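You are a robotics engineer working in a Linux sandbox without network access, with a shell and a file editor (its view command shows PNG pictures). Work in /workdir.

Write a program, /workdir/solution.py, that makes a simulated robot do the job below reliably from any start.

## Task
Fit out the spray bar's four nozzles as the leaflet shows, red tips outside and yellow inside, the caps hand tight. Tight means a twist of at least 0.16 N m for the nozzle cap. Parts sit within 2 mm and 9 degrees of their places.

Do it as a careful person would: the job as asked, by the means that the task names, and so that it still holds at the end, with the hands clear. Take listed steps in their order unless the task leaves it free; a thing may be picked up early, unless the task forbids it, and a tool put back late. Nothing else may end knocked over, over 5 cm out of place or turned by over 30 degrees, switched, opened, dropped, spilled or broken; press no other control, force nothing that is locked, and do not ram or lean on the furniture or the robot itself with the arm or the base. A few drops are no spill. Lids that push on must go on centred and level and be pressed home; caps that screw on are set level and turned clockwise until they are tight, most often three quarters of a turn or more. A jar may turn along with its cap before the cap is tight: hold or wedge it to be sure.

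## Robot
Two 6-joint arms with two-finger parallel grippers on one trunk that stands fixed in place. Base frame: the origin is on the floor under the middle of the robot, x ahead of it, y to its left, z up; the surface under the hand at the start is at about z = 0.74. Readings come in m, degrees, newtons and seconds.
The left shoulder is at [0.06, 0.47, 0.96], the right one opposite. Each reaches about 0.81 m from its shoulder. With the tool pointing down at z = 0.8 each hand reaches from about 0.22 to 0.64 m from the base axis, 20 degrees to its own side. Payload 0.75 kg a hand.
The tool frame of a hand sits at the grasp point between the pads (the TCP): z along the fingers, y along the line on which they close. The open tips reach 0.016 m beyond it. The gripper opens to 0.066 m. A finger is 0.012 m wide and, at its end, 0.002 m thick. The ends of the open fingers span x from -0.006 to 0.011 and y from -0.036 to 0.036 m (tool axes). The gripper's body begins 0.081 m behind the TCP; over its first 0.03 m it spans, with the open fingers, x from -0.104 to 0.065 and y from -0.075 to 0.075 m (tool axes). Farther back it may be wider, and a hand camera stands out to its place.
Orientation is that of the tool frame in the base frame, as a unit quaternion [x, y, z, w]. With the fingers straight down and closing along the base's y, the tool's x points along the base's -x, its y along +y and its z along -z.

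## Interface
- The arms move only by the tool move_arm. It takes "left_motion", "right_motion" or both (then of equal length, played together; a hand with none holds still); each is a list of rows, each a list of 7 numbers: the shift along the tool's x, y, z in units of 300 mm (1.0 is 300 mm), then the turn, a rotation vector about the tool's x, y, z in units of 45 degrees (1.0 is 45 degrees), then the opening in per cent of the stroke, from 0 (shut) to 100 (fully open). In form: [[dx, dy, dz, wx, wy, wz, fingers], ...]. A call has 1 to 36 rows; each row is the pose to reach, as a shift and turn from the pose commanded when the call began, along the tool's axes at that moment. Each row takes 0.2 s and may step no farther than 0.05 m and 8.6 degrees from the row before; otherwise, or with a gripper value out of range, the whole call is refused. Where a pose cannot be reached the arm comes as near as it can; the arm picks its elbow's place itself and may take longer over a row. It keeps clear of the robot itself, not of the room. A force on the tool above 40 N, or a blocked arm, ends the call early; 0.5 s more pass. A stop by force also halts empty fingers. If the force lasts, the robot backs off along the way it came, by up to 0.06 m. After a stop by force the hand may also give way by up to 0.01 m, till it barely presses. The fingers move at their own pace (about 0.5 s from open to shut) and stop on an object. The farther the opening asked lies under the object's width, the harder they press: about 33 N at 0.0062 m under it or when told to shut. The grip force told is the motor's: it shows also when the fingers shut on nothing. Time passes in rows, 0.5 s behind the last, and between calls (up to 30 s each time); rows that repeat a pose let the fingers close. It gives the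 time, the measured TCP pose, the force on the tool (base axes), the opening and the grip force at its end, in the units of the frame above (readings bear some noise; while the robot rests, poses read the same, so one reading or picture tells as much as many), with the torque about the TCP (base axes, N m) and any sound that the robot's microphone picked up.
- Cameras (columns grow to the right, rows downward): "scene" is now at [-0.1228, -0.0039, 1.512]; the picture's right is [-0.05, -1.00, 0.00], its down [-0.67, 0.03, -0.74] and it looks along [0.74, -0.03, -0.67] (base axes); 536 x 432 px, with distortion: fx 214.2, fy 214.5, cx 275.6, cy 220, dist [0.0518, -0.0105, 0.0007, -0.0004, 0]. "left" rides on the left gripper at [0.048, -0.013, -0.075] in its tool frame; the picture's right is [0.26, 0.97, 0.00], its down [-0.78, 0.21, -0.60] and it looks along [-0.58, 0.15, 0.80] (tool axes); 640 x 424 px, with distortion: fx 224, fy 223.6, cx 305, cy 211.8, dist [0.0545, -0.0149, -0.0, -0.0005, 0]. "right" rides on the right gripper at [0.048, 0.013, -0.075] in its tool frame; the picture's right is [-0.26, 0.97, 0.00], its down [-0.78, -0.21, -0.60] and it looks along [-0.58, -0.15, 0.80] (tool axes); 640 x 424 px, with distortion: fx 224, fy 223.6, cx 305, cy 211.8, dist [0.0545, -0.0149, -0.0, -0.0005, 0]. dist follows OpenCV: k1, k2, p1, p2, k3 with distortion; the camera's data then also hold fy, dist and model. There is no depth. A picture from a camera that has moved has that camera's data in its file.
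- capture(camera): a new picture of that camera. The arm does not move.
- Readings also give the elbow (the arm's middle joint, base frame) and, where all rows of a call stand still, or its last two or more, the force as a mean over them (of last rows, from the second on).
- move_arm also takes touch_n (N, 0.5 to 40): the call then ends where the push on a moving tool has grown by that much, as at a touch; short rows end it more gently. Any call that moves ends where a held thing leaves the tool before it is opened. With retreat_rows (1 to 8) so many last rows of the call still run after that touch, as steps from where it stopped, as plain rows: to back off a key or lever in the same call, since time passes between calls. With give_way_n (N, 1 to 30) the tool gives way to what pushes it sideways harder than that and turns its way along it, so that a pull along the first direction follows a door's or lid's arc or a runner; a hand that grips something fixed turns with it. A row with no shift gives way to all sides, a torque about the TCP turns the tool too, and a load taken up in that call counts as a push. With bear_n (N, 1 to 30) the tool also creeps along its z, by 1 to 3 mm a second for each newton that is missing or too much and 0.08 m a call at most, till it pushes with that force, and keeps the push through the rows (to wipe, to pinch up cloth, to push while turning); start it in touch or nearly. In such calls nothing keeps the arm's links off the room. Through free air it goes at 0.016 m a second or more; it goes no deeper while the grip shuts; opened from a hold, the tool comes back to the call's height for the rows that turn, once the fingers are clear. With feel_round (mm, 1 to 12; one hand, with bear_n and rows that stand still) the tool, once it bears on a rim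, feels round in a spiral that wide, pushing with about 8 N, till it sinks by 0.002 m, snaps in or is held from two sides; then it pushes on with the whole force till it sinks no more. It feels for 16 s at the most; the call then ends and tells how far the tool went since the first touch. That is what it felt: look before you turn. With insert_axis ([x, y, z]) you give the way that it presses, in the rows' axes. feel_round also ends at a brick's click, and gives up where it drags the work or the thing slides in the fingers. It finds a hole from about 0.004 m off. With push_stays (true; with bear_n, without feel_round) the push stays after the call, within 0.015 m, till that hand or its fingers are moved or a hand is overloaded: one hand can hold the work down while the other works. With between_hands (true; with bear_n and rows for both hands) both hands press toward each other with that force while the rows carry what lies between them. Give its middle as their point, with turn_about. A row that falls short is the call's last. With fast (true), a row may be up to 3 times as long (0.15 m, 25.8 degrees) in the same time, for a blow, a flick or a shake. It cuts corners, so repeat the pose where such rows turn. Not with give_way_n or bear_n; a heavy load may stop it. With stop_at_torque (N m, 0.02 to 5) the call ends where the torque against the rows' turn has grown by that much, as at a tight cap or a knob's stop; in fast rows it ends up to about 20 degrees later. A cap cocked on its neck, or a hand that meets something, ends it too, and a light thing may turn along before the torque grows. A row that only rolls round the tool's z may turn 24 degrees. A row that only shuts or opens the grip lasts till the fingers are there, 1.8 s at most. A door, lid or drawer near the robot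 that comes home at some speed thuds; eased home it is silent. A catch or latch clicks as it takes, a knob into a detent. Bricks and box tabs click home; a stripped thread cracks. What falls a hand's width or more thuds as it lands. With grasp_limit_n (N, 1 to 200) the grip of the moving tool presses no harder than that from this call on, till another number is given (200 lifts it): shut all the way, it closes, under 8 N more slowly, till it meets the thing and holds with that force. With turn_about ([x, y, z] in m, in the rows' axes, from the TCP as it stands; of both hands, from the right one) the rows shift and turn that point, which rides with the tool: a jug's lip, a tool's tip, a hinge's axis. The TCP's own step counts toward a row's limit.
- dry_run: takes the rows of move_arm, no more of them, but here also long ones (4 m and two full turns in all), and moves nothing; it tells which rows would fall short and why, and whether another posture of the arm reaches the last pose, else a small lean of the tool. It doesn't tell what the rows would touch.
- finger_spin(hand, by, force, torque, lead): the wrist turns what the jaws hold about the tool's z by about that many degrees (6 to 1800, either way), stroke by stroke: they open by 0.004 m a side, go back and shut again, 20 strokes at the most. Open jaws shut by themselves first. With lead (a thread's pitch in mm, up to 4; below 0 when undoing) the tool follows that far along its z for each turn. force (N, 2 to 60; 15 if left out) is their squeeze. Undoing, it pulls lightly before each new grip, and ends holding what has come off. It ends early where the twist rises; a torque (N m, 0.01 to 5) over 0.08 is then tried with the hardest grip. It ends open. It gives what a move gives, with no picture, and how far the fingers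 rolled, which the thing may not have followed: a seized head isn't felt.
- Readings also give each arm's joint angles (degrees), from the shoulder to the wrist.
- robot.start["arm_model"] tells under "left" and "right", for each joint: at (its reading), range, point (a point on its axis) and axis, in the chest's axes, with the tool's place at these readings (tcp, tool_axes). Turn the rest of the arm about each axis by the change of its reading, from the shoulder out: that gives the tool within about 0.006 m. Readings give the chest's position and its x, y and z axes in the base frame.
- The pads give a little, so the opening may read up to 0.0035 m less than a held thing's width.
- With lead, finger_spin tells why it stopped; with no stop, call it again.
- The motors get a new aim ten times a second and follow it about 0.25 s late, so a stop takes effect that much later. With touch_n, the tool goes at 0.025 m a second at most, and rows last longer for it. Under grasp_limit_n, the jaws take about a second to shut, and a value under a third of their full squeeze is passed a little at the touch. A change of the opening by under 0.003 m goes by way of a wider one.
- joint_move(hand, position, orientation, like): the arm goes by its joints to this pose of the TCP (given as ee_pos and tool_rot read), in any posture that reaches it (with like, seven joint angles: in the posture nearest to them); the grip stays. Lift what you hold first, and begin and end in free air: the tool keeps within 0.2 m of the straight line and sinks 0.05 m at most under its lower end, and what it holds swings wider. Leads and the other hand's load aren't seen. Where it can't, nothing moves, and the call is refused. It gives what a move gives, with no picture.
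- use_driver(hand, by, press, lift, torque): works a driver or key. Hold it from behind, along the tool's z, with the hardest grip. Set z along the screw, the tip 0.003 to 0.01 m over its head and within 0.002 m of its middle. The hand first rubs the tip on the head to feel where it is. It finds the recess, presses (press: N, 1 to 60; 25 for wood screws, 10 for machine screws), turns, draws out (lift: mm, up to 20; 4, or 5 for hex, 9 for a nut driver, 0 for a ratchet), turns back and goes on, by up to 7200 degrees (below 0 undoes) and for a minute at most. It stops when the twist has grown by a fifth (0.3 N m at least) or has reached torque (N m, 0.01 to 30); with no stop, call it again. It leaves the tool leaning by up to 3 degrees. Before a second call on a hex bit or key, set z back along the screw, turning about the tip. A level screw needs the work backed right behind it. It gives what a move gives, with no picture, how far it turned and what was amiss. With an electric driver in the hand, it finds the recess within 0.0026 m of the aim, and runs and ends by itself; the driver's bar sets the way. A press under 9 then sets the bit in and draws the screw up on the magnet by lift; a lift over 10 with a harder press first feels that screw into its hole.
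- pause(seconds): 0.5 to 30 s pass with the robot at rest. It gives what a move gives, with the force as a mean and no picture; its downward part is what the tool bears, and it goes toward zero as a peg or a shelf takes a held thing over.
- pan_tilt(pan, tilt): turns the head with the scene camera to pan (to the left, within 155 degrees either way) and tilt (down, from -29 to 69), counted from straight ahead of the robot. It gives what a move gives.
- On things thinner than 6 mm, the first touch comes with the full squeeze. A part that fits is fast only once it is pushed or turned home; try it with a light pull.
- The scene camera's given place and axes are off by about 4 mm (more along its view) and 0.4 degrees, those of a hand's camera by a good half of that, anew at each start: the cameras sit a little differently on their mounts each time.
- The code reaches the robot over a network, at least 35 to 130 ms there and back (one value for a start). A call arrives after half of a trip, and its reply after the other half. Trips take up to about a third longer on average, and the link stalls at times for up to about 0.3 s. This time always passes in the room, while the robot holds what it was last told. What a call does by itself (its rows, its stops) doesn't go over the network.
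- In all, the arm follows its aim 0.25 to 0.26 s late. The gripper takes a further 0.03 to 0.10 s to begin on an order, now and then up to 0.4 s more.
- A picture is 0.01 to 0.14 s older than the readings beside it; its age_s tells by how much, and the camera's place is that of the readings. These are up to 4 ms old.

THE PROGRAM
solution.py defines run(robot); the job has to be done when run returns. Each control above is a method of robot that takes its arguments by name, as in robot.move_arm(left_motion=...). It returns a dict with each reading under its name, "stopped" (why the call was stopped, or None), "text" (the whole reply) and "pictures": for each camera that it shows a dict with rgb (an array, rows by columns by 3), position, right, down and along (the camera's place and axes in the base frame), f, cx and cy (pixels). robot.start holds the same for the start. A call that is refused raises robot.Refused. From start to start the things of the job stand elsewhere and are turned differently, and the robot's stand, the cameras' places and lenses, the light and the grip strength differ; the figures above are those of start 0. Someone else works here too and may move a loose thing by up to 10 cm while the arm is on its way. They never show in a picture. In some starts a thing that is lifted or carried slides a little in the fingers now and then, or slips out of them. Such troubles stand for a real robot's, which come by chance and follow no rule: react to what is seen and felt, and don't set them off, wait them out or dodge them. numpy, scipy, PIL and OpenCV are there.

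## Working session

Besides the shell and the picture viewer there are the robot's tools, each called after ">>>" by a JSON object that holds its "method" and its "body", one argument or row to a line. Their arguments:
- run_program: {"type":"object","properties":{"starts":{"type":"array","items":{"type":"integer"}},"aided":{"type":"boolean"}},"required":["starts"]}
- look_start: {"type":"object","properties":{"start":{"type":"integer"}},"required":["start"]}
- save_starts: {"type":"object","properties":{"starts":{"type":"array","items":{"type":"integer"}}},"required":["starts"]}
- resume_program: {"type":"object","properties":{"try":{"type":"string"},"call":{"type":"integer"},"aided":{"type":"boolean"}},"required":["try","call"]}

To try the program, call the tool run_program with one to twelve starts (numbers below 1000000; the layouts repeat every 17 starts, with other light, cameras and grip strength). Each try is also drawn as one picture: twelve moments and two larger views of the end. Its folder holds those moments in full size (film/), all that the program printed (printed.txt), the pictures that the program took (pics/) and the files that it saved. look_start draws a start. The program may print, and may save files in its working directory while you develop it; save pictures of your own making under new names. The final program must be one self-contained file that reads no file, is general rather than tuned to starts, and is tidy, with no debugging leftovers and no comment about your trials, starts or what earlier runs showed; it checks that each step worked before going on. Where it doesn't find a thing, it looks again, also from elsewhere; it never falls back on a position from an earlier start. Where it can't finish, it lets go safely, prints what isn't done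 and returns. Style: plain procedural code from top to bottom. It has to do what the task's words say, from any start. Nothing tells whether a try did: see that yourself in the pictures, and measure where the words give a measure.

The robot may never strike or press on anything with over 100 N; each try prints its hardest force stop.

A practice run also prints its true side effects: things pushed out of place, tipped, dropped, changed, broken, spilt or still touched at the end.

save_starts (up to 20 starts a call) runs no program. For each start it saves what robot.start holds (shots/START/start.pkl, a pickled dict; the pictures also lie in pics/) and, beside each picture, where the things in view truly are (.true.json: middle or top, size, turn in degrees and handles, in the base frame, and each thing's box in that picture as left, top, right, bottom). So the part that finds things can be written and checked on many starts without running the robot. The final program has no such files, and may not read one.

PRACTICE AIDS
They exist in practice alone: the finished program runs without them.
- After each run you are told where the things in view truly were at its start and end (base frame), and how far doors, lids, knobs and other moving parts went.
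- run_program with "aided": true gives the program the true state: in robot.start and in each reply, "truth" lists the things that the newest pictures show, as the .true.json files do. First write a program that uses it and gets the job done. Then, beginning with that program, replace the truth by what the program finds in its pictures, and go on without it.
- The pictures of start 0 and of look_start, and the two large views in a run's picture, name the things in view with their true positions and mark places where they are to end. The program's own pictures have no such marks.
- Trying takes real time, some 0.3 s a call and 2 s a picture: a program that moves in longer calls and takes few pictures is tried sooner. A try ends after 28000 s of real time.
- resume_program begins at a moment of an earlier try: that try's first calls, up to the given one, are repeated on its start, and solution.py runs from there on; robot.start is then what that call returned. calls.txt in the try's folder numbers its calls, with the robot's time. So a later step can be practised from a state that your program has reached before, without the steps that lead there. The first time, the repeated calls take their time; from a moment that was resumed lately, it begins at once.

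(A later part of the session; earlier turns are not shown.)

```bash
cd /workdir; cat build.sh; cat src/05_dev.py src/10_base.py src/20_shapes.py src/25_models.py
```

```text
#!/bin/bash
# build.sh [experiment.py | final]
cd /workdir
if [ "$1" = final ]; then cat src/*.py | grep -v '#dev$' > solution.py; else cat src/*.py $1 > solution.py; fi
python3 -m py_compile solution.py && rm -rf __pycache__
import os, pickle, time  #dev
LOG = []  #dev
def note(*words):  #dev
    with np.printoptions(precision=2, suppress=True, linewidth=200):  #dev
        print(*[round(float(w), 2) if isinstance(w, (float, np.floating)) else w for w in words], flush=True)  #dev
def trace(world, arm, kind, reply, view=None, **more):  #dev
    world["time"] = reply.get("time", world.get("time"))  #dev
    entry = dict(kind=kind, hand=arm["hand"], reply={k: v for k, v in reply.items() if k != "pictures"}, **{k: np.copy(arm[k]) for k in ("q", "aim", "way", "lags", "width")}, **more)  #dev
    if view is not None:  #dev
        world["shots"] = view["n"] = entry["n"] = world.get("shots", 0) + 1  #dev
        entry["view"] = {k: v for k, v in view.items() if k not in ("smooth", "free")}  #dev
    if reply.get("stopped"): note("STOPPED", reply["time"], reply["stopped"])  #dev
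    LOG.append(entry)  #dev
    with open("log.pkl", "ab") as f: pickle.dump(entry, f)  #dev
def keep(world, name):  #dev
    pickle.dump({k: v for k, v in world.items() if k != "robot"}, open(name + ".pkl", "wb"))  #dev
"""Fit out the spray bar: strainers, swirl cores, tips, then caps screwed hand tight.

Lengths are in mm, joint angles in radians, and poses are 4 x 4 matrices in the base frame.
"""
import cv2
import numpy as np
from scipy.spatial.transform import Rotation

HANDS = ("left", "right")
SIDE = {"left": 1.0, "right": -1.0}
JOINTS = [0, 1, 3, 4, 5, 6]  # the third of the seven readings is no joint
X, Y, Z = np.eye(3)
STROKE = 66.0
FINGERTIP = np.array([4.5, 0.0, 15.6])  # middle of the fingers' ends, in the tool frame
UPPER_ARM, FOREARM, WRIST_TO_TOOL, ELBOW_SET = 305.8, 300.0, 200.0, 0.1958
TABLE_TOP = 740.0

# A joint's aim less its angle, once it has turned down (first row) or up: friction and sag.
LAGS = np.radians([[-0.15, -1.5, -0.95, -0.25, -0.25, -0.3], [0.15, -0.25, -0.2, 0.25, 0.25, 0.3]])


# ---------------------------------------------------------------- geometry

def unit(v):
    return v / np.maximum(np.linalg.norm(v, axis=-1, keepdims=True), 1e-12)


def length(v):
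    return float(np.linalg.norm(v))


def angle_between(a, b):
    return float(np.degrees(np.arccos(np.clip(unit(a) @ unit(b), -1, 1))))


def rotation(vector):
    return cv2.Rodrigues(np.asarray(vector, float))[0]


def rotation_vector(matrix):
    return Rotation.from_matrix(matrix).as_rotvec()


def turn(axis, degrees):
    return rotation(np.radians(degrees) * axis)


def pose(position=(0, 0, 0), axes=None):
    result = np.eye(4)
    result[:3, 3] = position
    if axes is not None:
        result[:3, :3] = axes
    return result


def inverse(frame):
    return pose(-frame[:3, 3] @ frame[:3, :3], frame[:3, :3].T)


def apply(frame, points):
    return np.asarray(points) @ frame[:3, :3].T + frame[:3, 3]


def shifted(frame, shift):
    return pose(frame[:3, 3] + shift, frame[:3, :3])


def squared_up(matrix):
    u, _, vt = np.linalg.svd(matrix)
    return u @ vt


# ---------------------------------------------------------------- kinematics

def forward(arm, q):
    """The tool's pose at these joint angles, and its Jacobian."""
    frame, points, axes = np.eye(4), [], []
    for axis, point, change in zip(arm["axes"], arm["points"], q - arm["at"]):
        points.append(apply(frame, point))
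        axes.append(frame[:3, :3] @ axis)
        step = rotation(axis * change)
        frame = frame @ pose(point - step @ point, step)
    frame = frame @ arm["tool"]
    axes = np.array(axes)
    return frame, np.vstack([np.cross(axes, frame[:3, 3] - np.array(points)).T, axes.T])


def refine_joints(arm, tool, q):
    """The joint angles close to q that give this tool pose."""
    scale = np.array([1, 1, 1, 200, 200, 200])
    for _ in range(12):
        frame, jacobian = forward(arm, q)
        error = scale * np.r_[tool[:3, 3] - frame[:3, 3],
                              rotation_vector(tool[:3, :3] @ frame[:3, :3].T)]
        if length(error) < 0.01:
            break
        jacobian = jacobian * scale[:, None]
        q = q + np.linalg.solve(jacobian.T @ jacobian + 40 * np.eye(6), jacobian.T @ error)
    return q


def camera_pose(picture):
    axes = np.c_[picture["right"], picture["down"], picture["along"]]
    return pose(1000 * np.array(picture["position"]), squared_up(axes))


def tool_pose(reply, hand):
    return pose(1000 * np.array(reply[hand + "_ee_pos"]),
                Rotation.from_quat(reply[hand + "_tool_rot"]).as_matrix())


def make_arm(start, hand):
    """An arm's geometry, the corrections to it that pictures will tell, and its state."""
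    model = start["arm_model"][hand]
    chest = pose(1000 * np.array(start["chest position"]), np.array(start["chest axes"]).T)
    tool = chest @ pose(1000 * np.array(model["tcp"]), squared_up(np.array(model["tool_axes"]).T))
    at = np.radians(model["at"])[JOINTS]
    arm = {
        "hand": hand, "at": at, "tool": tool,
        "limits": np.radians(model["range"])[JOINTS],
        "points": apply(chest, 1000 * np.array(model["point"])[JOINTS]),
        "axes": unit(np.array(model["axis"])[JOINTS] @ chest[:3, :3].T),
        "camera": inverse(tool) @ camera_pose(start["pictures"][hand]),
        "offsets": np.zeros(6), "mount": np.zeros(3), "fingertip": FINGERTIP.copy(),
        "q": at.copy(), "aim": tool_pose(start, hand), "way": np.zeros(6), "lags": LAGS.copy(),
        "width": 1000 * start[hand + "_grip_width"], "opening": STROKE,
    }
    arm["signs"] = np.sign(forward(arm, np.zeros(6))[1][3:].sum(axis=0))
    return arm


def true_camera(arm, q):
    return forward(arm, q + arm["offsets"])[0] @ shifted(arm["camera"], arm["mount"])


def grip_pose(arm, q=None):
    """Where the middle between the fingers' ends truly is, with the tool's axes."""
    q = arm["q"] if q is None else q
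    return forward(arm, q + arm["offsets"])[0] @ pose(arm["fingertip"])


def camera_in_grip(arm):
    return shifted(arm["camera"], arm["mount"] - arm["fingertip"])


def hand_axes(heading, lean):
    """Fingers down and closing level, the camera toward the heading, the tips leaning that way."""
    return turn(Z, heading) @ turn(Y, -lean) @ np.diag([1.0, -1.0, -1.0])


def bearing(arm, point):
    reach = point - arm["points"][1]
    return float(np.degrees(np.arctan2(reach[1], reach[0])))


def solve_joints(arm, grip):
    """The joint readings that put the fingers' ends at this pose, or None if out of reach."""
    tool = grip @ pose(-arm["fingertip"])
    wrist = apply(tool, -WRIST_TO_TOOL * Z) - arm["points"][1]
    cosine = (wrist @ wrist - UPPER_ARM ** 2 - FOREARM ** 2) / (2 * UPPER_ARM * FOREARM)
    if abs(cosine) > 0.99:
        return None
    bend, waist = np.arccos(cosine), np.arctan2(wrist[1], wrist[0])
    shoulder = (np.arctan2(length(wrist[:2]), wrist[2]) - ELBOW_SET
                - np.arctan2(FOREARM * np.sin(bend), UPPER_ARM + FOREARM * cosine))
    rest = (rotation(waist * Z) @ rotation((shoulder + bend + ELBOW_SET) * Y)).T @ tool[:3, :3]
    q = np.array([waist, shoulder, bend + ELBOW_SET, np.arctan2(rest[1, 2], rest[0, 2]),
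                  np.arccos(np.clip(rest[2, 2], -1, 1)), np.arctan2(rest[2, 1], -rest[2, 0])])
    return refine_joints(arm, tool, q * arm["signs"]) - arm["offsets"]


def ease(arm, q):
    """Degrees by which a posture keeps from joint limits, a straight elbow and a straight wrist."""
    if q is None:
        return -1.0
    return float(np.degrees(min((q - arm["limits"][:, 0]).min(), (arm["limits"][:, 1] - q).min(),
                                0.5 * (q[2] - 0.5), q[4] - 0.2, 2.6 - q[2])))


# ---------------------------------------------------------------- shapes
# A shape is a set of convex solids with sample points along their edges. An edge's tone is the
# way in which the (logarithmic) colour changes across it, from the inside to the outside.

TONES = {
    "dark": (0.33, 0.33, 0.33), "bright": (-0.33, -0.33, -0.33), "green": (1.0, -1.0, 0.0),
    "red": (-0.6, 0.6, 0.0), "yellow": (-0.3, -0.4, 0.7), "blue": (0.6, 0.0, -0.6),
    "any": (0.0, 0.0, 0.0),
}


def circle(radius, count=24):
    angles = 2 * np.pi * np.arange(count) / count
    return radius * np.c_[np.cos(angles), np.sin(angles)]


def prism(corners, low, high, tone, place=np.eye(4), spacing=2.0):
    """A convex polygon (corners anticlockwise) drawn out along z."""
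    corners = np.c_[corners, np.zeros(len(corners))]
    following = np.roll(corners, -1, axis=0)
    normals = unit(np.cross(following - corners, Z))
    rows = []
    for a, b, normal, before in zip(corners, following, normals, np.roll(normals, 1, axis=0)):
        for start, end, other in ((a + low * Z, b + low * Z, -Z), (a + high * Z, b + high * Z, Z),
                                  (a + low * Z, a + high * Z, before)):
            count = max(1, round(length(end - start) / spacing))
            rows += [(start + (end - start) * (k + 0.5) / count, unit(end - start),
                      unit(normal + other), normal, other) for k in range(count)]
    rows = np.array(rows) @ place[:3, :3].T
    rows[:, 0] += place[:3, 3]
    faces = np.vstack([normals, -Z, Z]) @ place[:3, :3].T
    levels = np.r_[(normals * corners).sum(axis=1), -low, high] + faces @ place[:3, 3]
    return {"rows": rows, "tone": tone, "faces": faces, "levels": levels}


def cylinder(radius, low, high, tone, place=np.eye(4)):
    return prism(circle(1.006 * radius), low, high, tone, place)


def box(x0, x1, y0, y1, low, high, tone, spacing=3.0):
    return prism([(x0, y0), (x1, y0), (x1, y1), (x0, y1)], low, high, tone, spacing=spacing)


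def ring(radius, height, tone, place=np.eye(4)):
    """A circle that shows on a face, such as the mouth of a hole."""
    out = np.c_[circle(1.0), np.zeros(24)]
    up = np.tile(Z, (24, 1))
    rows = np.stack([radius * out + height * Z, np.cross(up, out), out, up, -up], axis=1)
    rows = rows @ place[:3, :3].T
    rows[:, 0] += place[:3, 3]
    return {"rows": rows, "tone": tone}


def line(start, end, outward, tone):
    count = round(length(np.subtract(end, start)))
    rows = [(point, unit(np.subtract(end, start)), outward, Z, -Z)
            for point in np.linspace(start, end, count + 1)[1:-1]]
    return {"rows": np.array(rows, float), "tone": tone}


def shape(*pieces):
    drawn = [piece for piece in pieces if piece["tone"]]
    counts = [len(piece["rows"]) for piece in drawn]
    return {
        "rows": np.concatenate([piece["rows"] for piece in drawn]),
        "tone": np.repeat([piece["tone"] for piece in drawn], counts),
        "colour": np.repeat([TONES[piece["tone"]] for piece in drawn], counts, axis=0),
        "painted": np.repeat(["faces" not in piece for piece in drawn], counts),
        "solids": [piece for piece in pieces if "faces" in piece],
    }


def entry_along(solid, eye, rays):
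    """How far along each ray it enters the solid (infinite where it misses)."""
    room = solid["levels"] - solid["faces"] @ eye
    speed = rays @ solid["faces"].T
    reach = room / np.where(np.abs(speed) < 1e-9, 1e-9, speed)
    enters = np.where(speed < -1e-9, reach, 0).max(axis=1)
    leaves = np.where(speed < -1e-9, np.inf, reach).min(axis=1)
    return np.where(enters < leaves, enters, np.inf)


def outline(model, eye):
    """The edge samples that stand out from this viewpoint, and their outward directions."""
    points, tangents, outward, first, second = model["rows"].transpose(1, 0, 2)
    rays = points - eye
    chosen = np.flatnonzero((first * rays).sum(axis=1) * (second * rays).sum(axis=1) < 0)
    rays, painted = rays[chosen], model["painted"][chosen]
    across = unit(np.cross(tangents[chosen], rays))
    across *= np.sign((across * outward[chosen]).sum(axis=1))[:, None]
    near = 1 - 0.5 / np.linalg.norm(rays, axis=1)
    seen = ~painted | (np.abs((first[chosen] * unit(rays)).sum(axis=1)) > 0.3)
    for solid in model["solids"]:
        alike = ~painted & (model["tone"][chosen] == solid["tone"])
        entry = entry_along(solid, eye, rays + 0.7 * alike[:, None] * across)
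        seen &= np.where(alike, np.isinf(entry), entry > near)
    return chosen[seen], across[seen]


# ---------------------------------------------------------------- the things, as measured
# The board's frame has its origin in the middle of its top, and the bar's on the board under its
# tee. A part's frame is in its middle, with z the way that is up when it is fitted.

BOARD_HALF, BOARD_THICK = np.array([150.0, 320.0]), 14.0
BAR_ON_BOARD = pose((75, 0, 0))
NECKS = [pose((0, y, 55)) for y in (135, 45, -45, -135)]
HOLDERS = [pose((-15.3, 75 + 58 * k, 0)) for k in range(4)]

BOARD = shape(
    box(-150, 150, -320, 320, -BOARD_THICK, 0, "green", 10.0),
    box(48.5, 60.5, -161.5, 161.5, 0, 9.3, "dark"),
    *[box(48.5, 101.5, low, low + 11.5, 0, 9.3, "dark") for low in (-161.5, 150)],
    *[box(90, 101.5, low, low + 20, 0, 9.3, "dark") for low in (-150, 130)],
    *[ring(3, 10, "bright", pose((x, y, 0))) for x in (54.5, 95.5) for y in (-155.5, 155.5)],
    *[ring(5.5, 10.5, "dark", holder) for holder in HOLDERS],
    *[cylinder(8.2, 0, 10.5, None, holder) for holder in HOLDERS],
    *[box(61, 89, neck[1, 3] - 14, neck[1, 3] + 14, 0, 55, None) for neck in NECKS],
    box(67, 83, -135, 135, 10, 26, None), box(65, 120, -10, 10, 8, 28, None))

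BAR = shape(
    *[box(-14, 14, neck[1, 3] - 14, neck[1, 3] + 14, 9, 30, "dark") for neck in NECKS],
    *[cylinder(10.5, -16, 0, "dark", neck) for neck in NECKS],
    *[cylinder(12, -25, -17, None, neck) for neck in NECKS],
    box(-10.3, 10.3, -10.3, 10.3, 8.7, 28.3, "yellow"), box(5, 45, -10, 10, 8, 28, None),
    cylinder(8, -135, 135, None, pose((0, 0, 18), turn(X, 90))))

PARTS = {
    "strainer": shape(cylinder(7.5, 10.7, 12, "bright"), ring(3.3, 12, "dark"),
                      cylinder(5, -11, 10.7, "any")),
    "core": shape(prism(circle(7.5, 6), -3.7, 3.7, "yellow")),
    **{colour: shape(cylinder(7.4, -7.5, -4, colour), cylinder(5.6, -4, 4.5, colour),
                     cylinder(4, 4.5, 7, colour)) for colour in ("red", "yellow", "blue")},
    "cap": shape(cylinder(15, -9, 9, "any"), ring(5.8, 9, "dark"),
                 ring(11.5, 9, "dark", pose(axes=turn(X, 180)))),
}

# Corners of a finger: y counts outward from its pad, and z back from its end.
FINGER_END = np.array([(5.24, 0, 0), (-5.24, 0, 0)])
FINGER_HULL = np.array([(4.6, 0, 0), (-4.6, 0, 0), (-36, 9.4, -71), (15, 8, -75), (5.5, 36, -37),
                        (20, 50, -60), (-36, 70, -75), (20, 70, -75)])


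def on_finger(points, width, side):
    return (np.asarray(points) + Y * width / 2) * (1, side, 1)


def finger_edges(width):
    lines = []
    for side in (-1, 1):
        front, back, inner, outer = on_finger([*FINGER_END, (-15.85, 2.89, -30), (9.2, 14.4, -25)],
                                              width, side)
        lines += [line(front, back, Z, "dark"), line(back, inner, -side * Y, "dark"),
                  line(front, outer, Z, "dark")]
    return shape(*lines)
```

```bash
cd /workdir; cat src/30_edges.py src/40_motion.py src/50_looking.py
```

```text
# ---------------------------------------------------------------- pictures

def project(lens, points):
    """Pixels of points given in the camera's own frame."""
    fx, fy, cx, cy, k1, k2, p1, p2, k3 = lens
    depth = np.maximum(points[..., 2], 1.0)
    x, y = points[..., 0] / depth, points[..., 1] / depth
    r2 = np.minimum(x * x + y * y, 4.0)
    radial = 1 + r2 * (k1 + r2 * (k2 + r2 * k3))
    inside = r2 < 4.0
    u = x * radial + inside * (2 * p1 * x * y + p2 * (r2 + 2 * x * x))
    v = y * radial + inside * (2 * p2 * x * y + p1 * (r2 + 2 * y * y))
    return np.stack([fx * u + cx, fy * v + cy], axis=-1)


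def pixels_of(view, points):
    return project(view["lens"], apply(inverse(view["camera"]), points))


def rays_of(view, pixels):
    fx, fy, cx, cy = view["lens"][:4]
    matrix = np.array([[fx, 0, cx], [0, fy, cy], [0, 0, 1]])
    flat = cv2.undistortPoints(np.reshape(pixels, (-1, 1, 2)).astype(float), matrix,
                               view["lens"][4:])[:, 0]
    return unit(np.c_[flat, np.ones(len(flat))]) @ view["camera"][:3, :3].T


def sample(image, pixels):
    """The image's values at an (n, m, 2) array of pixels."""
    return cv2.remap(image, pixels.astype(np.float32), None, cv2.INTER_LINEAR)


def is_free(view, pixels):
    """Which pixels lie in the picture and clear of the fingers."""
    rows, columns = view["free"].shape
    u = np.clip(np.rint(pixels[..., 0]), 0, columns - 1).astype(int)
    v = np.clip(np.rint(pixels[..., 1]), 0, rows - 1).astype(int)
    return view["free"][v, u] > 0


def strongest(change, colour, steps, favour):
    """Place, strength and index of the best edge along each row of colour changes."""
    grey = change.mean(axis=2)
    either = np.sqrt(grey ** 2 + 3 * ((change - grey[..., None]) ** 2).sum(axis=2))
    strength = np.where(colour.any(axis=1)[:, None], np.einsum("nsc,nc->ns", change, colour), either)
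    before, middle, after = strength[:, :-2], strength[:, 1:-1], strength[:, 2:]
    peaks = np.where((middle >= before) & (middle > after), np.maximum(middle, 0), 0)
    best = np.arange(len(peaks)), (peaks * favour).argmax(axis=1)
    bend = np.minimum(before[best] - 2 * middle[best] + after[best], -1e-6)
    offset = steps[best[1]] + np.clip(0.25 * (before[best] - after[best]) / bend, -0.25, 0.25)
    return offset, np.where((peaks * favour)[best] > 0, peaks[best], 0), best[1]


def match_edges(view, model, place, reach, screens=()):
    """Search the picture across the model's outline, up to reach pixels either way.

    Gives the edge points, how many pixels each moves outward per mm of shift, the offsets at
    which edges were found, and how clear these are (0 to 1). Screens are (solid, pose) pairs
    that may stand in front.
    """
    eye = view["camera"][:3, 3]
    chosen, across = outline(model, apply(inverse(place), eye))
    points = apply(place, model["rows"][chosen, 0])
    keep = is_free(view, pixels_of(view, points))
    for solid, frame in screens:
        keep &= entry_along(solid, apply(inverse(frame), eye), (points - eye) @ frame[:3, :3]) > 0.98
    chosen, points, across = chosen[keep], points[keep], across[keep] @ place[:3, :3].T
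    if not len(chosen):
        return {"points": points, "slope": points, "offset": np.zeros(0), "clear": np.zeros(0),
                "chosen": chosen}
    spread = pixels_of(view, points[:, None] + 0.05 * np.vstack([np.zeros(3), np.eye(3)]))
    pixels, per_mm = spread[:, 0], (spread[:, 1:] - spread[:, :1]) / 0.05
    along = unit(np.einsum("nk,nkp->np", model["rows"][chosen, 1] @ place[:3, :3].T, per_mm))
    normal = along[:, ::-1] * (1, -1)
    normal *= np.sign(np.einsum("nk,nkp,np->n", across, per_mm, normal))[:, None]
    steps = np.arange(-reach - 1.5, reach + 1.51, 0.5)
    line = pixels[:, None] + steps[:, None] * normal[:, None]
    profile = 25 + sum(sample(view["smooth"], line + side * along[:, None]) / 3.0
                       for side in (-1, 0, 1))
    change, level = profile[:, 4:] - profile[:, :-4], profile[:, 2:-2]
    colour, steps = model["colour"][chosen], steps[3:-3]
    rough, _, best = strongest(change / level, colour, steps, np.exp(-0.7 * (steps / reach) ** 2))
    level = level[np.arange(len(best)), best + 1][:, None]
    offset, strength, _ = strongest(change / level, colour, steps,
                                    np.abs(steps - rough[:, None]) < 1.3)
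    clear = np.clip((strength - 0.03) / 0.12, 0, 1)
    clear *= is_free(view, pixels + offset[:, None] * normal)
    return {"points": points, "slope": np.einsum("nkp,np->nk", per_mm, normal), "offset": offset,
            "clear": clear, "chosen": chosen}


def twist_rows(match, centre):
    """Pixels that each edge moves for a shift and a small turn about the centre."""
    return np.c_[match["slope"], np.cross(match["points"] - centre, match["slope"])]


def robust_step(rows, offsets, clear, state, spread, tolerance):
    """The step that best explains the offsets, with state kept to about its spread."""
    prior = np.diag(1.0 / np.asarray(spread, float) ** 2)
    step = np.zeros(rows.shape[1])
    for scale in tolerance * np.array([3, 2, 1.4, 1, 1, 1]):
        weight = clear / (1 + ((offsets - rows @ step) / scale) ** 2) ** 2
        step = np.linalg.solve((rows.T * weight) @ rows + prior,
                               rows.T @ (weight * offsets) - prior @ state)
    return step


def agreement(match, tolerance=1.0):
    return match["clear"] * np.exp(-0.5 * (match["offset"] / tolerance) ** 2)


def joined(matches):
    return {key: np.concatenate([match[key] for match in matches]) for key in matches[0]}


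def fit_pose(views, model, place, spread, reaches, screens=()):
    """Move the model, by about spread (shift, then turn), till its outline fits the pictures."""
    state = np.zeros(6)
    for reach in reaches:
        match = joined([match_edges(view, model, place, reach, screens) for view in views])
        step = robust_step(twist_rows(match, place[:3, 3]), match["offset"], match["clear"], state,
                           np.maximum(spread, 1e-6), reach / 3)
        match["offset"] = match["offset"] - twist_rows(match, place[:3, 3]) @ step
        state += step
        place = pose(place[:3, 3] + step[:3], rotation(step[3:]) @ place[:3, :3])
    return place, match


# ---------------------------------------------------------------- motion

CLEAR_HEIGHT = TABLE_TOP + 125


def take_readings(world, reply):
    for hand, arm in world["arms"].items():
        rough = np.radians(reply[hand + "_joint angles"])[JOINTS]
        arm["q"] = refine_joints(arm, tool_pose(reply, hand), rough)
        arm["width"] = 1000 * reply[hand + "_grip_width"]


def send(world, arm, aims, opening, **options):
    """Command these tool poses, a row each."""
    arm["opening"] = arm["opening"] if opening is None else float(np.clip(opening, 0, STROKE))
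    rows = [[*(step[:3, 3] / 300).round(8).tolist(),
             *(np.degrees(rotation_vector(step[:3, :3])) / 45).round(8).tolist(),
             100 * arm["opening"] / STROKE] for step in inverse(arm["aim"]) @ np.array(aims)]
    reply = world["robot"].move_arm(**{arm["hand"] + "_motion": rows}, **options)
    take_readings(world, reply)
    arm["aim"] = tool_pose(reply, arm["hand"]) if reply["stopped"] else aims[-1]
    trace(world, arm, "move", reply, options=options)  #dev
    return reply


def set_fingers(world, arm, opening, rows=3, **options):
    return send(world, arm, [arm["aim"]] * rows, opening, **options)


def drive(world, arm, path, opening=None, learn=0.6, **options):
    """Take the arm through these joint angles, each aim leading by the joint's lag.

    The lags learn from where the arm ends, which is only of use while it touches nothing.
    """
    for first in range(0, len(path), 36):
        previous, aims = arm["q"], []
        for q in path[first:first + 36]:
            arm["way"] = np.clip(0.7 * arm["way"] + 1500 * (q - previous), -1, 1)
            shares = np.array([1 - arm["way"], 1 + arm["way"]]) / 2
            aims.append(forward(arm, q + (shares * arm["lags"]).sum(axis=0))[0])
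            previous = q
        reply = send(world, arm, aims, opening, **options)
        LOG[-1]["goal"] = previous  #dev
        if reply["stopped"]:
            break
        lags = arm["lags"] + learn * (shares > 0.9) * (previous - arm["q"]) * [0.5, 1, 1, 0.3, 0.3, 0.3]
        arm["lags"] = np.clip(lags, LAGS - 0.017, LAGS + 0.017)
    return reply


def steered(arm, point, shift):
    """Joint angles that shift a point of the hand a little, by the shoulder and the wrist alone."""
    tool, jacobian = forward(arm, arm["q"] + arm["offsets"])
    lever = apply(grip_pose(arm), point) - tool[:3, 3]
    rows = np.vstack([jacobian[:3] + np.cross(jacobian[3:].T, lever).T, jacobian[5]])
    q = arm["q"].copy()
    q[[1, 3, 4, 5]] += np.linalg.solve(rows[:, [1, 3, 4, 5]], np.r_[shift, 0.0])
    return q


def straight_path(arm, start, end, pace):
    """Joint angles along the straight way between two poses of the fingers' ends."""
    shift, swing = end[:3, 3] - start[:3, 3], rotation_vector(end[:3, :3] @ start[:3, :3].T)
    count = int(max(1, np.ceil(length(shift) / pace), np.ceil(length(swing) / 0.08)))
    path = [solve_joints(arm, pose(start[:3, 3] + part * shift,
                                   rotation(part * swing) @ start[:3, :3]))
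            for part in np.arange(1, count + 1) / count]
    return [q for q in path if q is not None] or [arm["q"]]


def glide(world, arm, grip, opening=None, pace=15.0, **options):
    return drive(world, arm, straight_path(arm, grip_pose(arm), grip, pace), opening, **options)


def lifted(arm, q, height):
    """The posture q, raised at the shoulder till the fingers' ends are at least this high."""
    place = grip_pose(arm, q)[:3, 3]
    missing = max(0.0, height - place[2]) / length((place - arm["points"][1])[:2])
    return q - missing * np.eye(6)[1]


def travel(world, arm, grip, opening=None):
    """Go up, over everything on the board, and straight down to this pose."""
    here = grip_pose(arm)
    leave, arrive = (shifted(end, max(0.0, CLEAR_HEIGHT - end[2, 3]) * Z) for end in (here, grip))
    rise, descent = straight_path(arm, here, leave, 20), straight_path(arm, grip, arrive, 20)[::-1]
    change = descent[0] - rise[-1]
    ways = [lifted(arm, rise[-1] + part * change, CLEAR_HEIGHT) for part in np.linspace(0, 1, 13)]
    steps = [inverse(forward(arm, a)[0]) @ forward(arm, b)[0] for a, b in zip(ways, ways[1:])]
    rows = np.cumsum([0] + [max(length(step[:3, 3]) / 28, length(rotation_vector(step[:3, :3])) / 0.09)
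                            for step in steps])
    marks = np.linspace(0, rows[-1], int(rows[-1]) + 2)[1:-1]
    over = np.transpose([np.interp(marks, rows, joint) for joint in np.transpose(ways)])
    return drive(world, arm, [*rise, *over, *descent, solve_joints(arm, grip)], opening)


def park(world, arm):
    """Go to the arm's own side, out of the other arm's way."""
    travel(world, arm, pose((330, 480 * SIDE[arm["hand"]], 960), hand_axes(180, 0)))


def reset_aim(world, arm):
    """Give the arm, which is in free air, an aim that is known exactly."""
    aim = forward(arm, arm["q"] + arm["lags"].mean(axis=0))[0]
    reply = world["robot"].joint_move(
        hand=arm["hand"], position=(aim[:3, 3] / 1000).tolist(),
        orientation=Rotation.from_matrix(aim[:3, :3]).as_quat().tolist(),
        like=np.degrees(np.insert(arm["q"], 2, 0.0)).tolist())
    arm["aim"], arm["way"] = aim, np.zeros(6)
    take_readings(world, reply)


# ---------------------------------------------------------------- looking and calibrating

def make_view(picture):
    free = np.zeros(picture["rgb"].shape[:2], np.uint8)
    free[3:-3, 3:-3] = 1
    return {"smooth": cv2.GaussianBlur(np.asarray(picture["rgb"], np.uint8), (0, 0), 0.7),
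            "lens": np.r_[picture["f"], picture["fy"], picture["cx"], picture["cy"], picture["dist"]],
            "camera": camera_pose(picture), "free": free}


def mask_fingers(arm, view, margin=5):
    view["free"][3:-3, 3:-3] = 1
    for side in (-1, 1):
        corners = apply(inverse(camera_in_grip(arm)), on_finger(FINGER_HULL, view["width"], side))
        hull = cv2.convexHull(np.rint(project(view["lens"], corners)).astype(np.int32))
        cv2.fillConvexPoly(view["free"], hull, 0)
        cv2.polylines(view["free"], [hull], True, 0, margin)


def look(world, arm):
    """A picture from this hand, placed by the arm's readings."""
    reply = world["robot"].capture(camera=arm["hand"])
    view = make_view(reply["pictures"][arm["hand"]])
    view.update(hand=arm["hand"], q=arm["q"], width=arm["width"], camera=true_camera(arm, arm["q"]))
    mask_fingers(arm, view)
    trace(world, arm, "look", reply, view=view)  #dev
    return view


def find_board(world):
    """The board's pose from the head camera: the greenest rectangle of its size."""
    view = make_view(world["robot"].capture(camera="scene")["pictures"]["scene"])
    height, step = TABLE_TOP + BOARD_THICK, 4.0
    grid = np.stack([*np.mgrid[100:900:step, -700:700:step], np.full((200, 350), height)], axis=-1)
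    colours = np.log(10.0 + sample(view["smooth"], pixels_of(view, grid)))
    green = np.clip(colours[..., 1] - colours[..., 0], -0.3, 0.3).astype(np.float32)
    offsets = np.stack([*np.mgrid[-55:56, -95:96], np.zeros((111, 191))], axis=-1) * step
    found = []
    for yaw in range(-12, 13):
        beyond = (np.abs((offsets @ turn(Z, yaw))[..., :2]) - BOARD_HALF).max(axis=-1)
        pattern = (-np.sign(beyond) * (np.abs(beyond) < 25)).astype(np.float32)
        scores = cv2.filter2D(green, -1, pattern / np.abs(pattern).sum())
        best = np.unravel_index(scores.argmax(), scores.shape)
        found.append((scores[best], pose(grid[best], turn(Z, yaw))))
    score, board = max(found, key=lambda item: item[0])
    note("board", score, board[:3, 3], board[1, 0])  #dev
    return board if score > 0.03 else None


def calibrate_fingers(arm, views):
    """Find where the fingers' ends are in front of the hand's camera."""
    state = np.zeros(3)
    for reach in (12, 8, 5, 3, 2):
        matches = [match_edges({**view, "camera": arm["camera"], "free": np.ones_like(view["free"])},
                               finger_edges(view["width"]), pose(FINGERTIP + state), reach)
                   for view in views]
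        match = joined(matches)
        state += robust_step(match["slope"], match["offset"], match["clear"], state, [3] * 3, reach / 3)
    arm["fingertip"] = FINGERTIP + state + arm["mount"]
    note("fingers", arm["hand"], state, agreement(match).mean())  #dev
    for view in views:
        mask_fingers(arm, view)


def calibrate_arms(world, views):
    """Fit each arm's joint offsets and camera mount, and the board's place, to the pictures."""
    arms, state, board = world["arms"], np.zeros(21), world["board"]
    spread = ([0.04] * 6 + [2] * 3) * 2 + [4, 4, 0.01]
    for reach in (36, 24, 14, 8, 5, 3):
        rows, matches = [], []
        for view in views:
            arm, column = arms[view["hand"]], 9 * HANDS.index(view["hand"])
            view["camera"] = true_camera(arm, view["q"])
            tool, jacobian = forward(arm, view["q"] + arm["offsets"])
            for model, place in ((BOARD, world["board"]), (BAR, world["board"] @ BAR_ON_BOARD)):
                match = match_edges(view, model, place, reach)
                match["clear"] *= (reach < 10) | (model["tone"][match["chosen"]] == "green")
                block = np.zeros((len(match["offset"]), 21))
                block[:, column:column + 6] = -twist_rows(match, tool[:3, 3]) @ jacobian
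                block[:, column + 6:column + 9] = -match["slope"] @ tool[:3, :3]
                block[:, 18:] = twist_rows(match, world["board"][:3, 3])[:, [0, 1, 5]]
                rows.append(block)
                matches.append(match)
        match = joined(matches)
        state += robust_step(np.vstack(rows), match["offset"], 0.1 * match["clear"], state, spread,
                             reach / 3)
        for arm, values in zip((arms[hand] for hand in HANDS), state[:18].reshape(2, 9)):
            arm["fingertip"] = arm["fingertip"] + values[6:] - arm["mount"]
            arm["offsets"], arm["mount"] = values[:6].copy(), values[6:].copy()
        world["board"] = pose(board[:3, 3] + (*state[18:20], 0), rotation(state[20] * Z) @ board[:3, :3])
    world["bar"] = world["board"] @ BAR_ON_BOARD
    note("calibration", state * (([57.3] * 6 + [1] * 3) * 2 + [1, 1, 57.3]), agreement(match, 2).mean())  #dev
    return agreement(match, 2).mean() > 0.25


def place_camera(world, view):
    """Correct the camera's pose by the edges of the board and the bar."""
    state = np.zeros(6)
    for reach in (6, 3, 2):
        eye = view["camera"][:3, 3]
        matches = [match_edges(view, BOARD, world["board"], reach),
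                   match_edges(view, BAR, world["bar"], reach)]
        match = joined(matches)
        step = robust_step(-twist_rows(match, eye), match["offset"], 0.3 * match["clear"], state,
                           [1.2] * 3 + [0.004] * 3, reach / 3)
        state += step
        view["camera"] = pose(eye + step[:3], rotation(step[3:]) @ view["camera"][:3, :3])
    view["fit"] = state * [1, 1, 1, 57.3, 57.3, 57.3], agreement(match).sum()  #dev


def viewpoint(arm, point, preferred, lean=30.0):
    """An easy pose with the fingers' ends at the point, its heading near the preferred one."""
    choices = []
    for heading in range(0, 360, 15):
        grip = pose(point, hand_axes(preferred + heading, lean))
        room = length((apply(grip, (-60, 0, -130)) - arm["points"][1])[:2])
        if room > 190 and ease(arm, solve_joints(arm, grip)) > 8:
            choices.append((min(heading, 360 - heading), grip))
    return min(choices, key=lambda choice: choice[0])[1] if choices else None


def survey(world, arm):
    """Pictures of this arm's side of the table from many postures."""
    views, side = [], SIDE[arm["hand"]]
    for x, height, swing, across in ((-185, 125, 40, (10, 130, 250, 370)),
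                                     (-60, 150, 180, (420, 300, 180)),
                                     (40, 125, -35, (420, 290, 160, 40)),
                                     (-70, 125, -30, (20, 170))):
        for y in across:
            point = np.array([world["board"][0, 3] + x, side * y, TABLE_TOP + height])
            reach = (point - arm["points"][1]) * (1, 1, 0)
            point += unit(reach) * max(0.0, 260 - length(reach))
            grip = viewpoint(arm, point, bearing(arm, point) + side * swing)
            if grip is not None:
                travel(world, arm, grip, STROKE)
                views.append(look(world, arm))
    park(world, arm)
    return views
```

```bash
cd /workdir; cat dev.py; echo ------; cat t1.py; echo ------; cat x/common.py x/survey.py x/e5.py x/e8.py x/e9.py x/e11.py; echo -----; cat list.py
```

```text
import os
os.environ['OMP_NUM_THREADS']='1'; os.environ['OPENBLAS_NUM_THREADS']='1'
import glob,pickle,sys,time,json
for _f in sorted(glob.glob('/workdir/src/*.py')): exec(compile(open(_f).read(),_f,'exec'))
np.set_printoptions(precision=2,suppress=True,linewidth=170)
def draw(view,matches,scale=2,crop=None,gain=1.3):
    im=np.clip(view['rgb'][:,:,::-1]*gain,0,255).astype(np.uint8); x0=y0=0
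    if crop is not None:
        x0,y0,w,h=[int(v) for v in crop]; im=cv2.getRectSubPix(im,(w,h),(x0+(w-1)/2,y0+(h-1)/2))
    im=cv2.resize(im,None,fx=scale,fy=scale,interpolation=cv2.INTER_CUBIC)
    for m in matches:
        if not len(m['points']): continue
        for p,a in zip(pixels_of(view,m['points']),agreement(m)):
            cv2.circle(im,(int((p[0]-x0+.5)*scale),int((p[1]-y0+.5)*scale)),1,(0,255,0) if a>0.4 else (255,0,255),-1)
    return im
def tile(ims,cols,out='v/a.png'):
    h=max(i.shape[0] for i in ims); w=max(i.shape[1] for i in ims); M=np.zeros(((len(ims)+cols-1)//cols*h,cols*w,3),np.uint8)
    for k,i in enumerate(ims): M[k//cols*h:k//cols*h+i.shape[0],k%cols*w:k%cols*w+i.shape[1]]=i
    cv2.imwrite('/workdir/'+out,M)
def lens_of(p): return np.r_[p['f'],p['fy'],p['cx'],p['cy'],p['dist']]
def read_log(run):
    L=[]
    with open(run+'/log.pkl','rb') as f:
        while True:
            try: L.append(pickle.load(f))
            except Exception: break
    return L
def run_dir(key):
    return sorted(glob.glob(f'/workdir/runs/*{key}'))[-1] if not os.path.isdir(key) else key
def load_views(run,world=None,only=None):
    L=[e for e in read_log(run) if e['kind']=='look']
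    files=sorted([f for f in glob.glob(run+'/pics/*.png') if not f.endswith('scene.png') and not os.path.basename(f).startswith('000_')],key=lambda f:int(os.path.basename(f).split('_')[0]))[-len(L):]
    V=[]
    for e,f in zip(L,files):
        if only is not None and e['n'] not in only: continue
        v=dict(e['view']); v['file']=f; v['rgb']=cv2.imread(f)[:,:,::-1].copy(); v['smooth']=cv2.GaussianBlur(v['rgb'],(0,0),.7); v['free']=np.zeros((424,640),np.uint8)
        if world is not None:
            a=world['arms'][v['hand']]; v['camera']=true_camera(a,v['q']); mask_fingers(a,v); place_camera(world,v)
        V.append(v)
    return V
------
from dev import *
w=pickle.load(open('runs/010_start0/w1b.pkl','rb'))
L=read_log('runs/010_start0'); Q={e['n']:p['q'] for p,e in zip(L,L[1:]) if e['kind']=='look'}
V=load_views('runs/010_start0')
for v in V: v['q']=Q[v['n']]; a=w['arms'][v['hand']]; v['camera']=true_camera(a,v['q']); mask_fingers(a,v); place_camera(w,v)
g=np.stack(np.mgrid[230:-230:-1.5,520:-620:-1.5],-1); on=(np.abs(g)<BOARD_HALF).all(-1)
G=apply(w['board'],np.dstack([g,np.where(on,4,-10)])).astype(np.float32)
t=time.time(); S=0;W=0;N=0
for v in V:
    px=pixels_of(v,G); d=G-v['camera'][:3,3]; r=np.linalg.norm(d,axis=-1); ok=is_free(v,px)&(-d[...,2]/r>0.6)
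    wt=ok*(200/r)**3; S=S+wt[...,None]*np.log(10.+sample(v['smooth'],px)); W=W+wt; N=N+ok
print(time.time()-t)
im=np.clip(np.exp(S/np.maximum(W,1e-9)[...,None])-10,0,255).astype(np.uint8)[...,::-1]
c=cv2.applyColorMap(np.clip(N*40,0,255).astype(np.uint8),cv2.COLORMAP_JET)
cv2.imwrite('v/a.png',cv2.resize(np.vstack([im,c]),None,fx=1.5,fy=1.5))
------
def resume(robot,f):
    world=pickle.load(open(f,'rb')); world['robot']=robot
    for a in world['arms'].values(): a.setdefault('way',np.zeros(6)); a.setdefault('lags',LAGS.copy())
    return world
def truth(near,r=40):
    for t in LOG[-1]['reply'].get('truth',[]):
        c=np.array(t.get('centre',[0,0,0]))*1000
        if length(c[:2]-near[:2])<r and 'board' not in t['name']: note('      T',t['name'],c,'yaw',t['yaw'],'tilt',t['tilt'])
def settle(world,arm,grip,point,tol=0.5,ztol=0.8,n=6):
    out=[]
    for i in range(n):
        e=apply(grip,point)-apply(grip_pose(arm),point); out.append(e.round(1))
        if length(e[:2])<tol and -ztol<e[2]<2*ztol: break
        q=steered(arm,point,e)
        if e[2]<2*ztol: q[1]=max(q[1],arm['q'][1])
        drive(world,arm,list(np.linspace(arm['q'],q,2+int(length(e)/3))[1:]))
    else: out.append((apply(grip,point)-apply(grip_pose(arm),point)).round(1))
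    note('   settle',*out)
HEIGHT={'strainer':8.5,'core':1,'red':1,'yellow':1,'cap':0}
WIDTH={'strainer':15,'core':13,'red':10,'yellow':10,'cap':31}
def in_hand(arm,view,kind,held):
    v={**view,'camera':camera_in_grip(arm)}
    P,m=fit_pose([v],PARTS[kind],held,[1.5,.5,1.5,.05,.1,.1],(5,3,2,2))
    note('   in hand',(P[:3,3]-held[:3,3])@hand_axes(0,30).T,'axis',np.degrees(hand_axes(0,30)@P[:3,2]),agreement(m).mean(),len(m['offset']))
    return P
def pick(world,arm,kind,xyz,heading,yaw=0,force=10,lean=30):
    P=pose(np.array(xyz)+world['board'][:3,3]-(455,110,754),turn(Z,yaw))
    def grasp(P): return pose(P[:3,3]+HEIGHT[kind]*Z,hand_axes(heading,lean))@pose((2,0,0))
    travel(world,arm,shifted(grasp(P),25*Z),WIDTH[kind]+18)
    for up in (10,0):
        v=look(world,arm); place_camera(world,v); k=true_camera(arm,v['q'])@inverse(v['camera'])
        P,m=fit_pose([v],PARTS[kind],P,[3,3,0,0,0,.3*(kind=='core')],(8,4,2,2)); note(kind,v['n'],P[:3,3],agreement(m).mean(),v['fit'][0])
        if kind=='core':
            yaw=np.degrees(np.arctan2(P[1,0],P[0,0])); heading+=(yaw-heading+30)%60-30
        G=k@shifted(grasp(P),up*Z)
        if up: glide(world,arm,G,pace=4)
    settle(world,arm,G,np.zeros(3),0.7,0.7)
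    held=inverse(grip_pose(arm))@k@P
    r=drive(world,arm,[arm['q']]*1,0,grasp_limit_n=force); r=drive(world,arm,[arm['q']]*4,0,free=False); note('   closed',arm['width'],r[arm['hand']+'_grasp_force'])
    glide(world,arm,shifted(G,30*Z),pace=8)
    v=look(world,arm); truth(P[:3,3],20)
    return in_hand(arm,v,kind,held)
def align(world,arm,kind,held,neck,z,heading,lean=30,ups=(8,2)):
    N=world['bar']@NECKS[neck]
    R=hand_axes(heading,lean)
    travel(world,arm,pose(N[:3,3]+(z+18)*Z-R@held[:3,3],R))
    for up in ups:
        v=look(world,arm); place_camera(world,v); k=true_camera(arm,v['q'])@inverse(v['camera'])
        B,m=fit_pose([v],BAR,world['bar'],[1,1,0,0,0,.005],(3,2)); N=B@NECKS[neck]
        note('  view',v['n'],'neck',apply(k,N[:3,3]),'bar',B[:3,3]-world['bar'][:3,3],'rel',(grip_pose(arm)@held)[:3,3]-apply(k,N[:3,3]))
        held=in_hand(arm,v,kind,held); truth(N[:3,3],20)
        G=k@pose(N[:3,3]+(z+up)*Z-R@held[:3,3],R)
        settle(world,arm,G,held[:3,3])
    return G,held
def raw(world,arm,poses,**kw):
    back=inverse(arm['aim']); rows=[]
    for T in poses:
        s=back@T; rows.append([*(s[:3,3]/300).tolist(),*(np.degrees(rotation_vector(s[:3,:3]))/45).tolist(),100*arm['opening']/STROKE])
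    r=world['robot'].move_arm(**{arm['hand']+'_motion':rows},**kw); arm['aim']=poses[-1]; take_readings(world,r); trace(world,arm,'raw',r)
    return r
def restore(world,run,t):
    with open(run+'/log.pkl','rb') as f:
        while True:
            try: e=pickle.load(f)
            except EOFError: break
            if e['kind']=='move' and e['reply']['time']<=t+0.05:
                for k in ('q','aim','way','lags'): world['arms'][e['hand']][k]=e[k]
def run(robot):
    world = {"robot": robot, "arms": {hand: make_arm(robot.start, hand) for hand in HANDS}}
    t=time.time()
    for arm in world["arms"].values():
        reset_aim(world, arm)
        park(world, arm)
    world["board"] = find_board(world)
    keep(world,'w0')
    views=[]
    for arm in world["arms"].values():
        own = survey(world, arm)
        calibrate_fingers(arm, own)
        views += own
    note(time.time()-t, time.process_time(), len(views))
    calibrate_arms(world, views)
    for v in views:
        v["camera"]=true_camera(world["arms"][v["hand"]],v["q"]); place_camera(world, v)
    note(np.std([v['fit'][0] for v in views],axis=0))
    keep(world,'w1')
    note(time.time()-t, time.process_time())
def run(robot):
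    world=resume(robot,'/workdir/runs/010_start0/w1b.pkl'); arm=world['arms']['left']
    for kind,xyz,hd,yaw,z,dz,tilt in (('strainer',(420,110,766),-10,0,12,18.5,0),('core',(494,381,758),30,179,4,3.5,8),('red',(490,130,761.5),0,0,7.5,6,8)):
        held=pick(world,arm,kind,xyz,hd,yaw)
        G,held=align(world,arm,kind,held,1,z,-5,30-tilt,ups=(6,3))
        G=shifted(G,-3*Z); p=held[:3,3]; e=apply(G,p)-apply(grip_pose(arm),p); H=turn(Z,-5)
        way=[(-1.2,0,2),(-1.2,0,1),(-1.2,0,0),(-1.2,0,-.7),(-.5,0,-1),(0,0,-1.3),(.5,.5,-1.5),(1,-.5,-1.8),(1.5,1,-2),(1.5,-1,-2.5),(1,0,-3),(.5,0,-dz),(0,0,-dz-.1)] if tilt else [(0,0,-d) for d in np.linspace(0,dz,10)]
        drive(world,arm,[steered(arm,p,e+H@w) for w in way],learn=0); note('   down',apply(grip_pose(arm),p)-apply(G,p))
        v=look(world,arm); truth(G[:3,3],20)
        set_fingers(world,arm,WIDTH[kind]+12)
        glide(world,arm,shifted(G,10*Z),40,pace=5)
        v=look(world,arm); truth(G[:3,3],20); note('end view',v['n'])
    travel(world,arm,shifted(G,60*Z))
    keep(world,'w2')
def run(robot):
    world=resume(robot,'/workdir/runs/014_start0/w2.pkl'); arm=world['arms']['left']
    HEIGHT['cap']=2
    held=pick(world,arm,'cap',(374,235,763),-75)
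    G,held=align(world,arm,'cap',held,1,9,-52,30,ups=(14,12))
    G=shifted(G,-12*Z); p=held[:3,3]
    for d in (-6,-2,2,5,8,11,14,17):
        e=apply(G,p)-apply(grip_pose(arm),p)-d*Z
        r=drive(world,arm,[steered(arm,p,e*k) for k in(.5,1)],learn=0); e=apply(grip_pose(arm),p)-apply(G,p); note(d,e,r['left_wrist_force'])
        if e[2]+d>3: break
    v=look(world,arm); truth(G[:3,3],20)
    set_fingers(world,arm,45)
    v=look(world,arm); truth(G[:3,3],20)
    world['C']=apply(G,p)
    keep(world,'w3')
def run(robot):
    world=resume(robot,'/workdir/runs/016_start0/w4.pkl'); arm=world['arms']['left']
    C=np.array([523.6,155.4,811.]); b=bearing(arm,C)
    F=lambda off,dz=0: pose(C+dz*Z,hand_axes(b-off,30))@pose((2,0,0))
    for stroke in range(14):
        glide(world,arm,F(11,3),45,pace=3); r=glide(world,arm,F(18),pace=3)
        r=set_fingers(world,arm,0,1,grasp_limit_n=10); 
        out=[]
        for off in (30,42,54,66,78):
            r=glide(world,arm,F(off),learn=0); out.append('%.1f %.2f |'%(np.degrees(rotation_vector(grip_pose(arm)[:3,:3]@F(off)[:3,:3].T))[2],r['left_ft_torque'][2]))
        note(r['left_grasp_force'],*out)
        set_fingers(world,arm,45)
        v=look(world,arm)
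        LOG[-1]['reply']['truth']=[t for t in LOG[-1]['reply']['truth'] if 'cap' in t['name']]; truth(C,20)
    keep(world,'w4')
def run(robot):
    world=resume(robot,'/workdir/runs/016_start0/w4.pkl'); arm=world['arms']['left']; restore(world,'/workdir/runs/018_start0',1e9)
    C=np.array([523.6,155.4,802.]); b=bearing(arm,C)
    F=lambda off,dz=0: pose(C+dz*Z,hand_axes(b-off,30))
    for s in range(12):
        glide(world,arm,F(11,3),45,pace=3); r=glide(world,arm,F(18),pace=3)
        r=set_fingers(world,arm,0,1,grasp_limit_n=15)
        r=glide(world,arm,F(78),learn=0,stop_at_torque=0.2); off=78
        note(len(LOG),np.degrees(rotation_vector(grip_pose(arm)[:3,:3]@F(off)[:3,:3].T)),grip_pose(arm)[:3,3]-C,r['left_ft_torque'],r['left_wrist_force'],r['left_grasp_force'],arm['width'],[l for l in r['text'].split('\n') if 'sound' in l or 'hear' in l])
        set_fingers(world,arm,45)
        v=look(world,arm); LOG[-1]['reply']['truth']=[t for t in LOG[-1]['reply']['truth'] if 'cap' in t['name']]; truth(C,20)
        if r['stopped']: break
-----
import json,sys
for s in range(17):
    th={}
    for c in ['scene','left','right']:
        for t in json.load(open(f'shots/{s}/pics/000_{c}.true.json'))['things']:
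            th[(t['name'],tuple(t['centre']))]=t
    print('START',s,len(th))
    for k in sorted(th):
        t=th[k]
        print('   ',t['name'],t['centre'],t['size'] if s==0 else '',t['yaw'],'tilt',t['tilt'],t['foot_top_z'],{a:b for a,b in t.items() if a not in('name','centre','size','yaw','tilt','foot_top_z','box')} or '')
```

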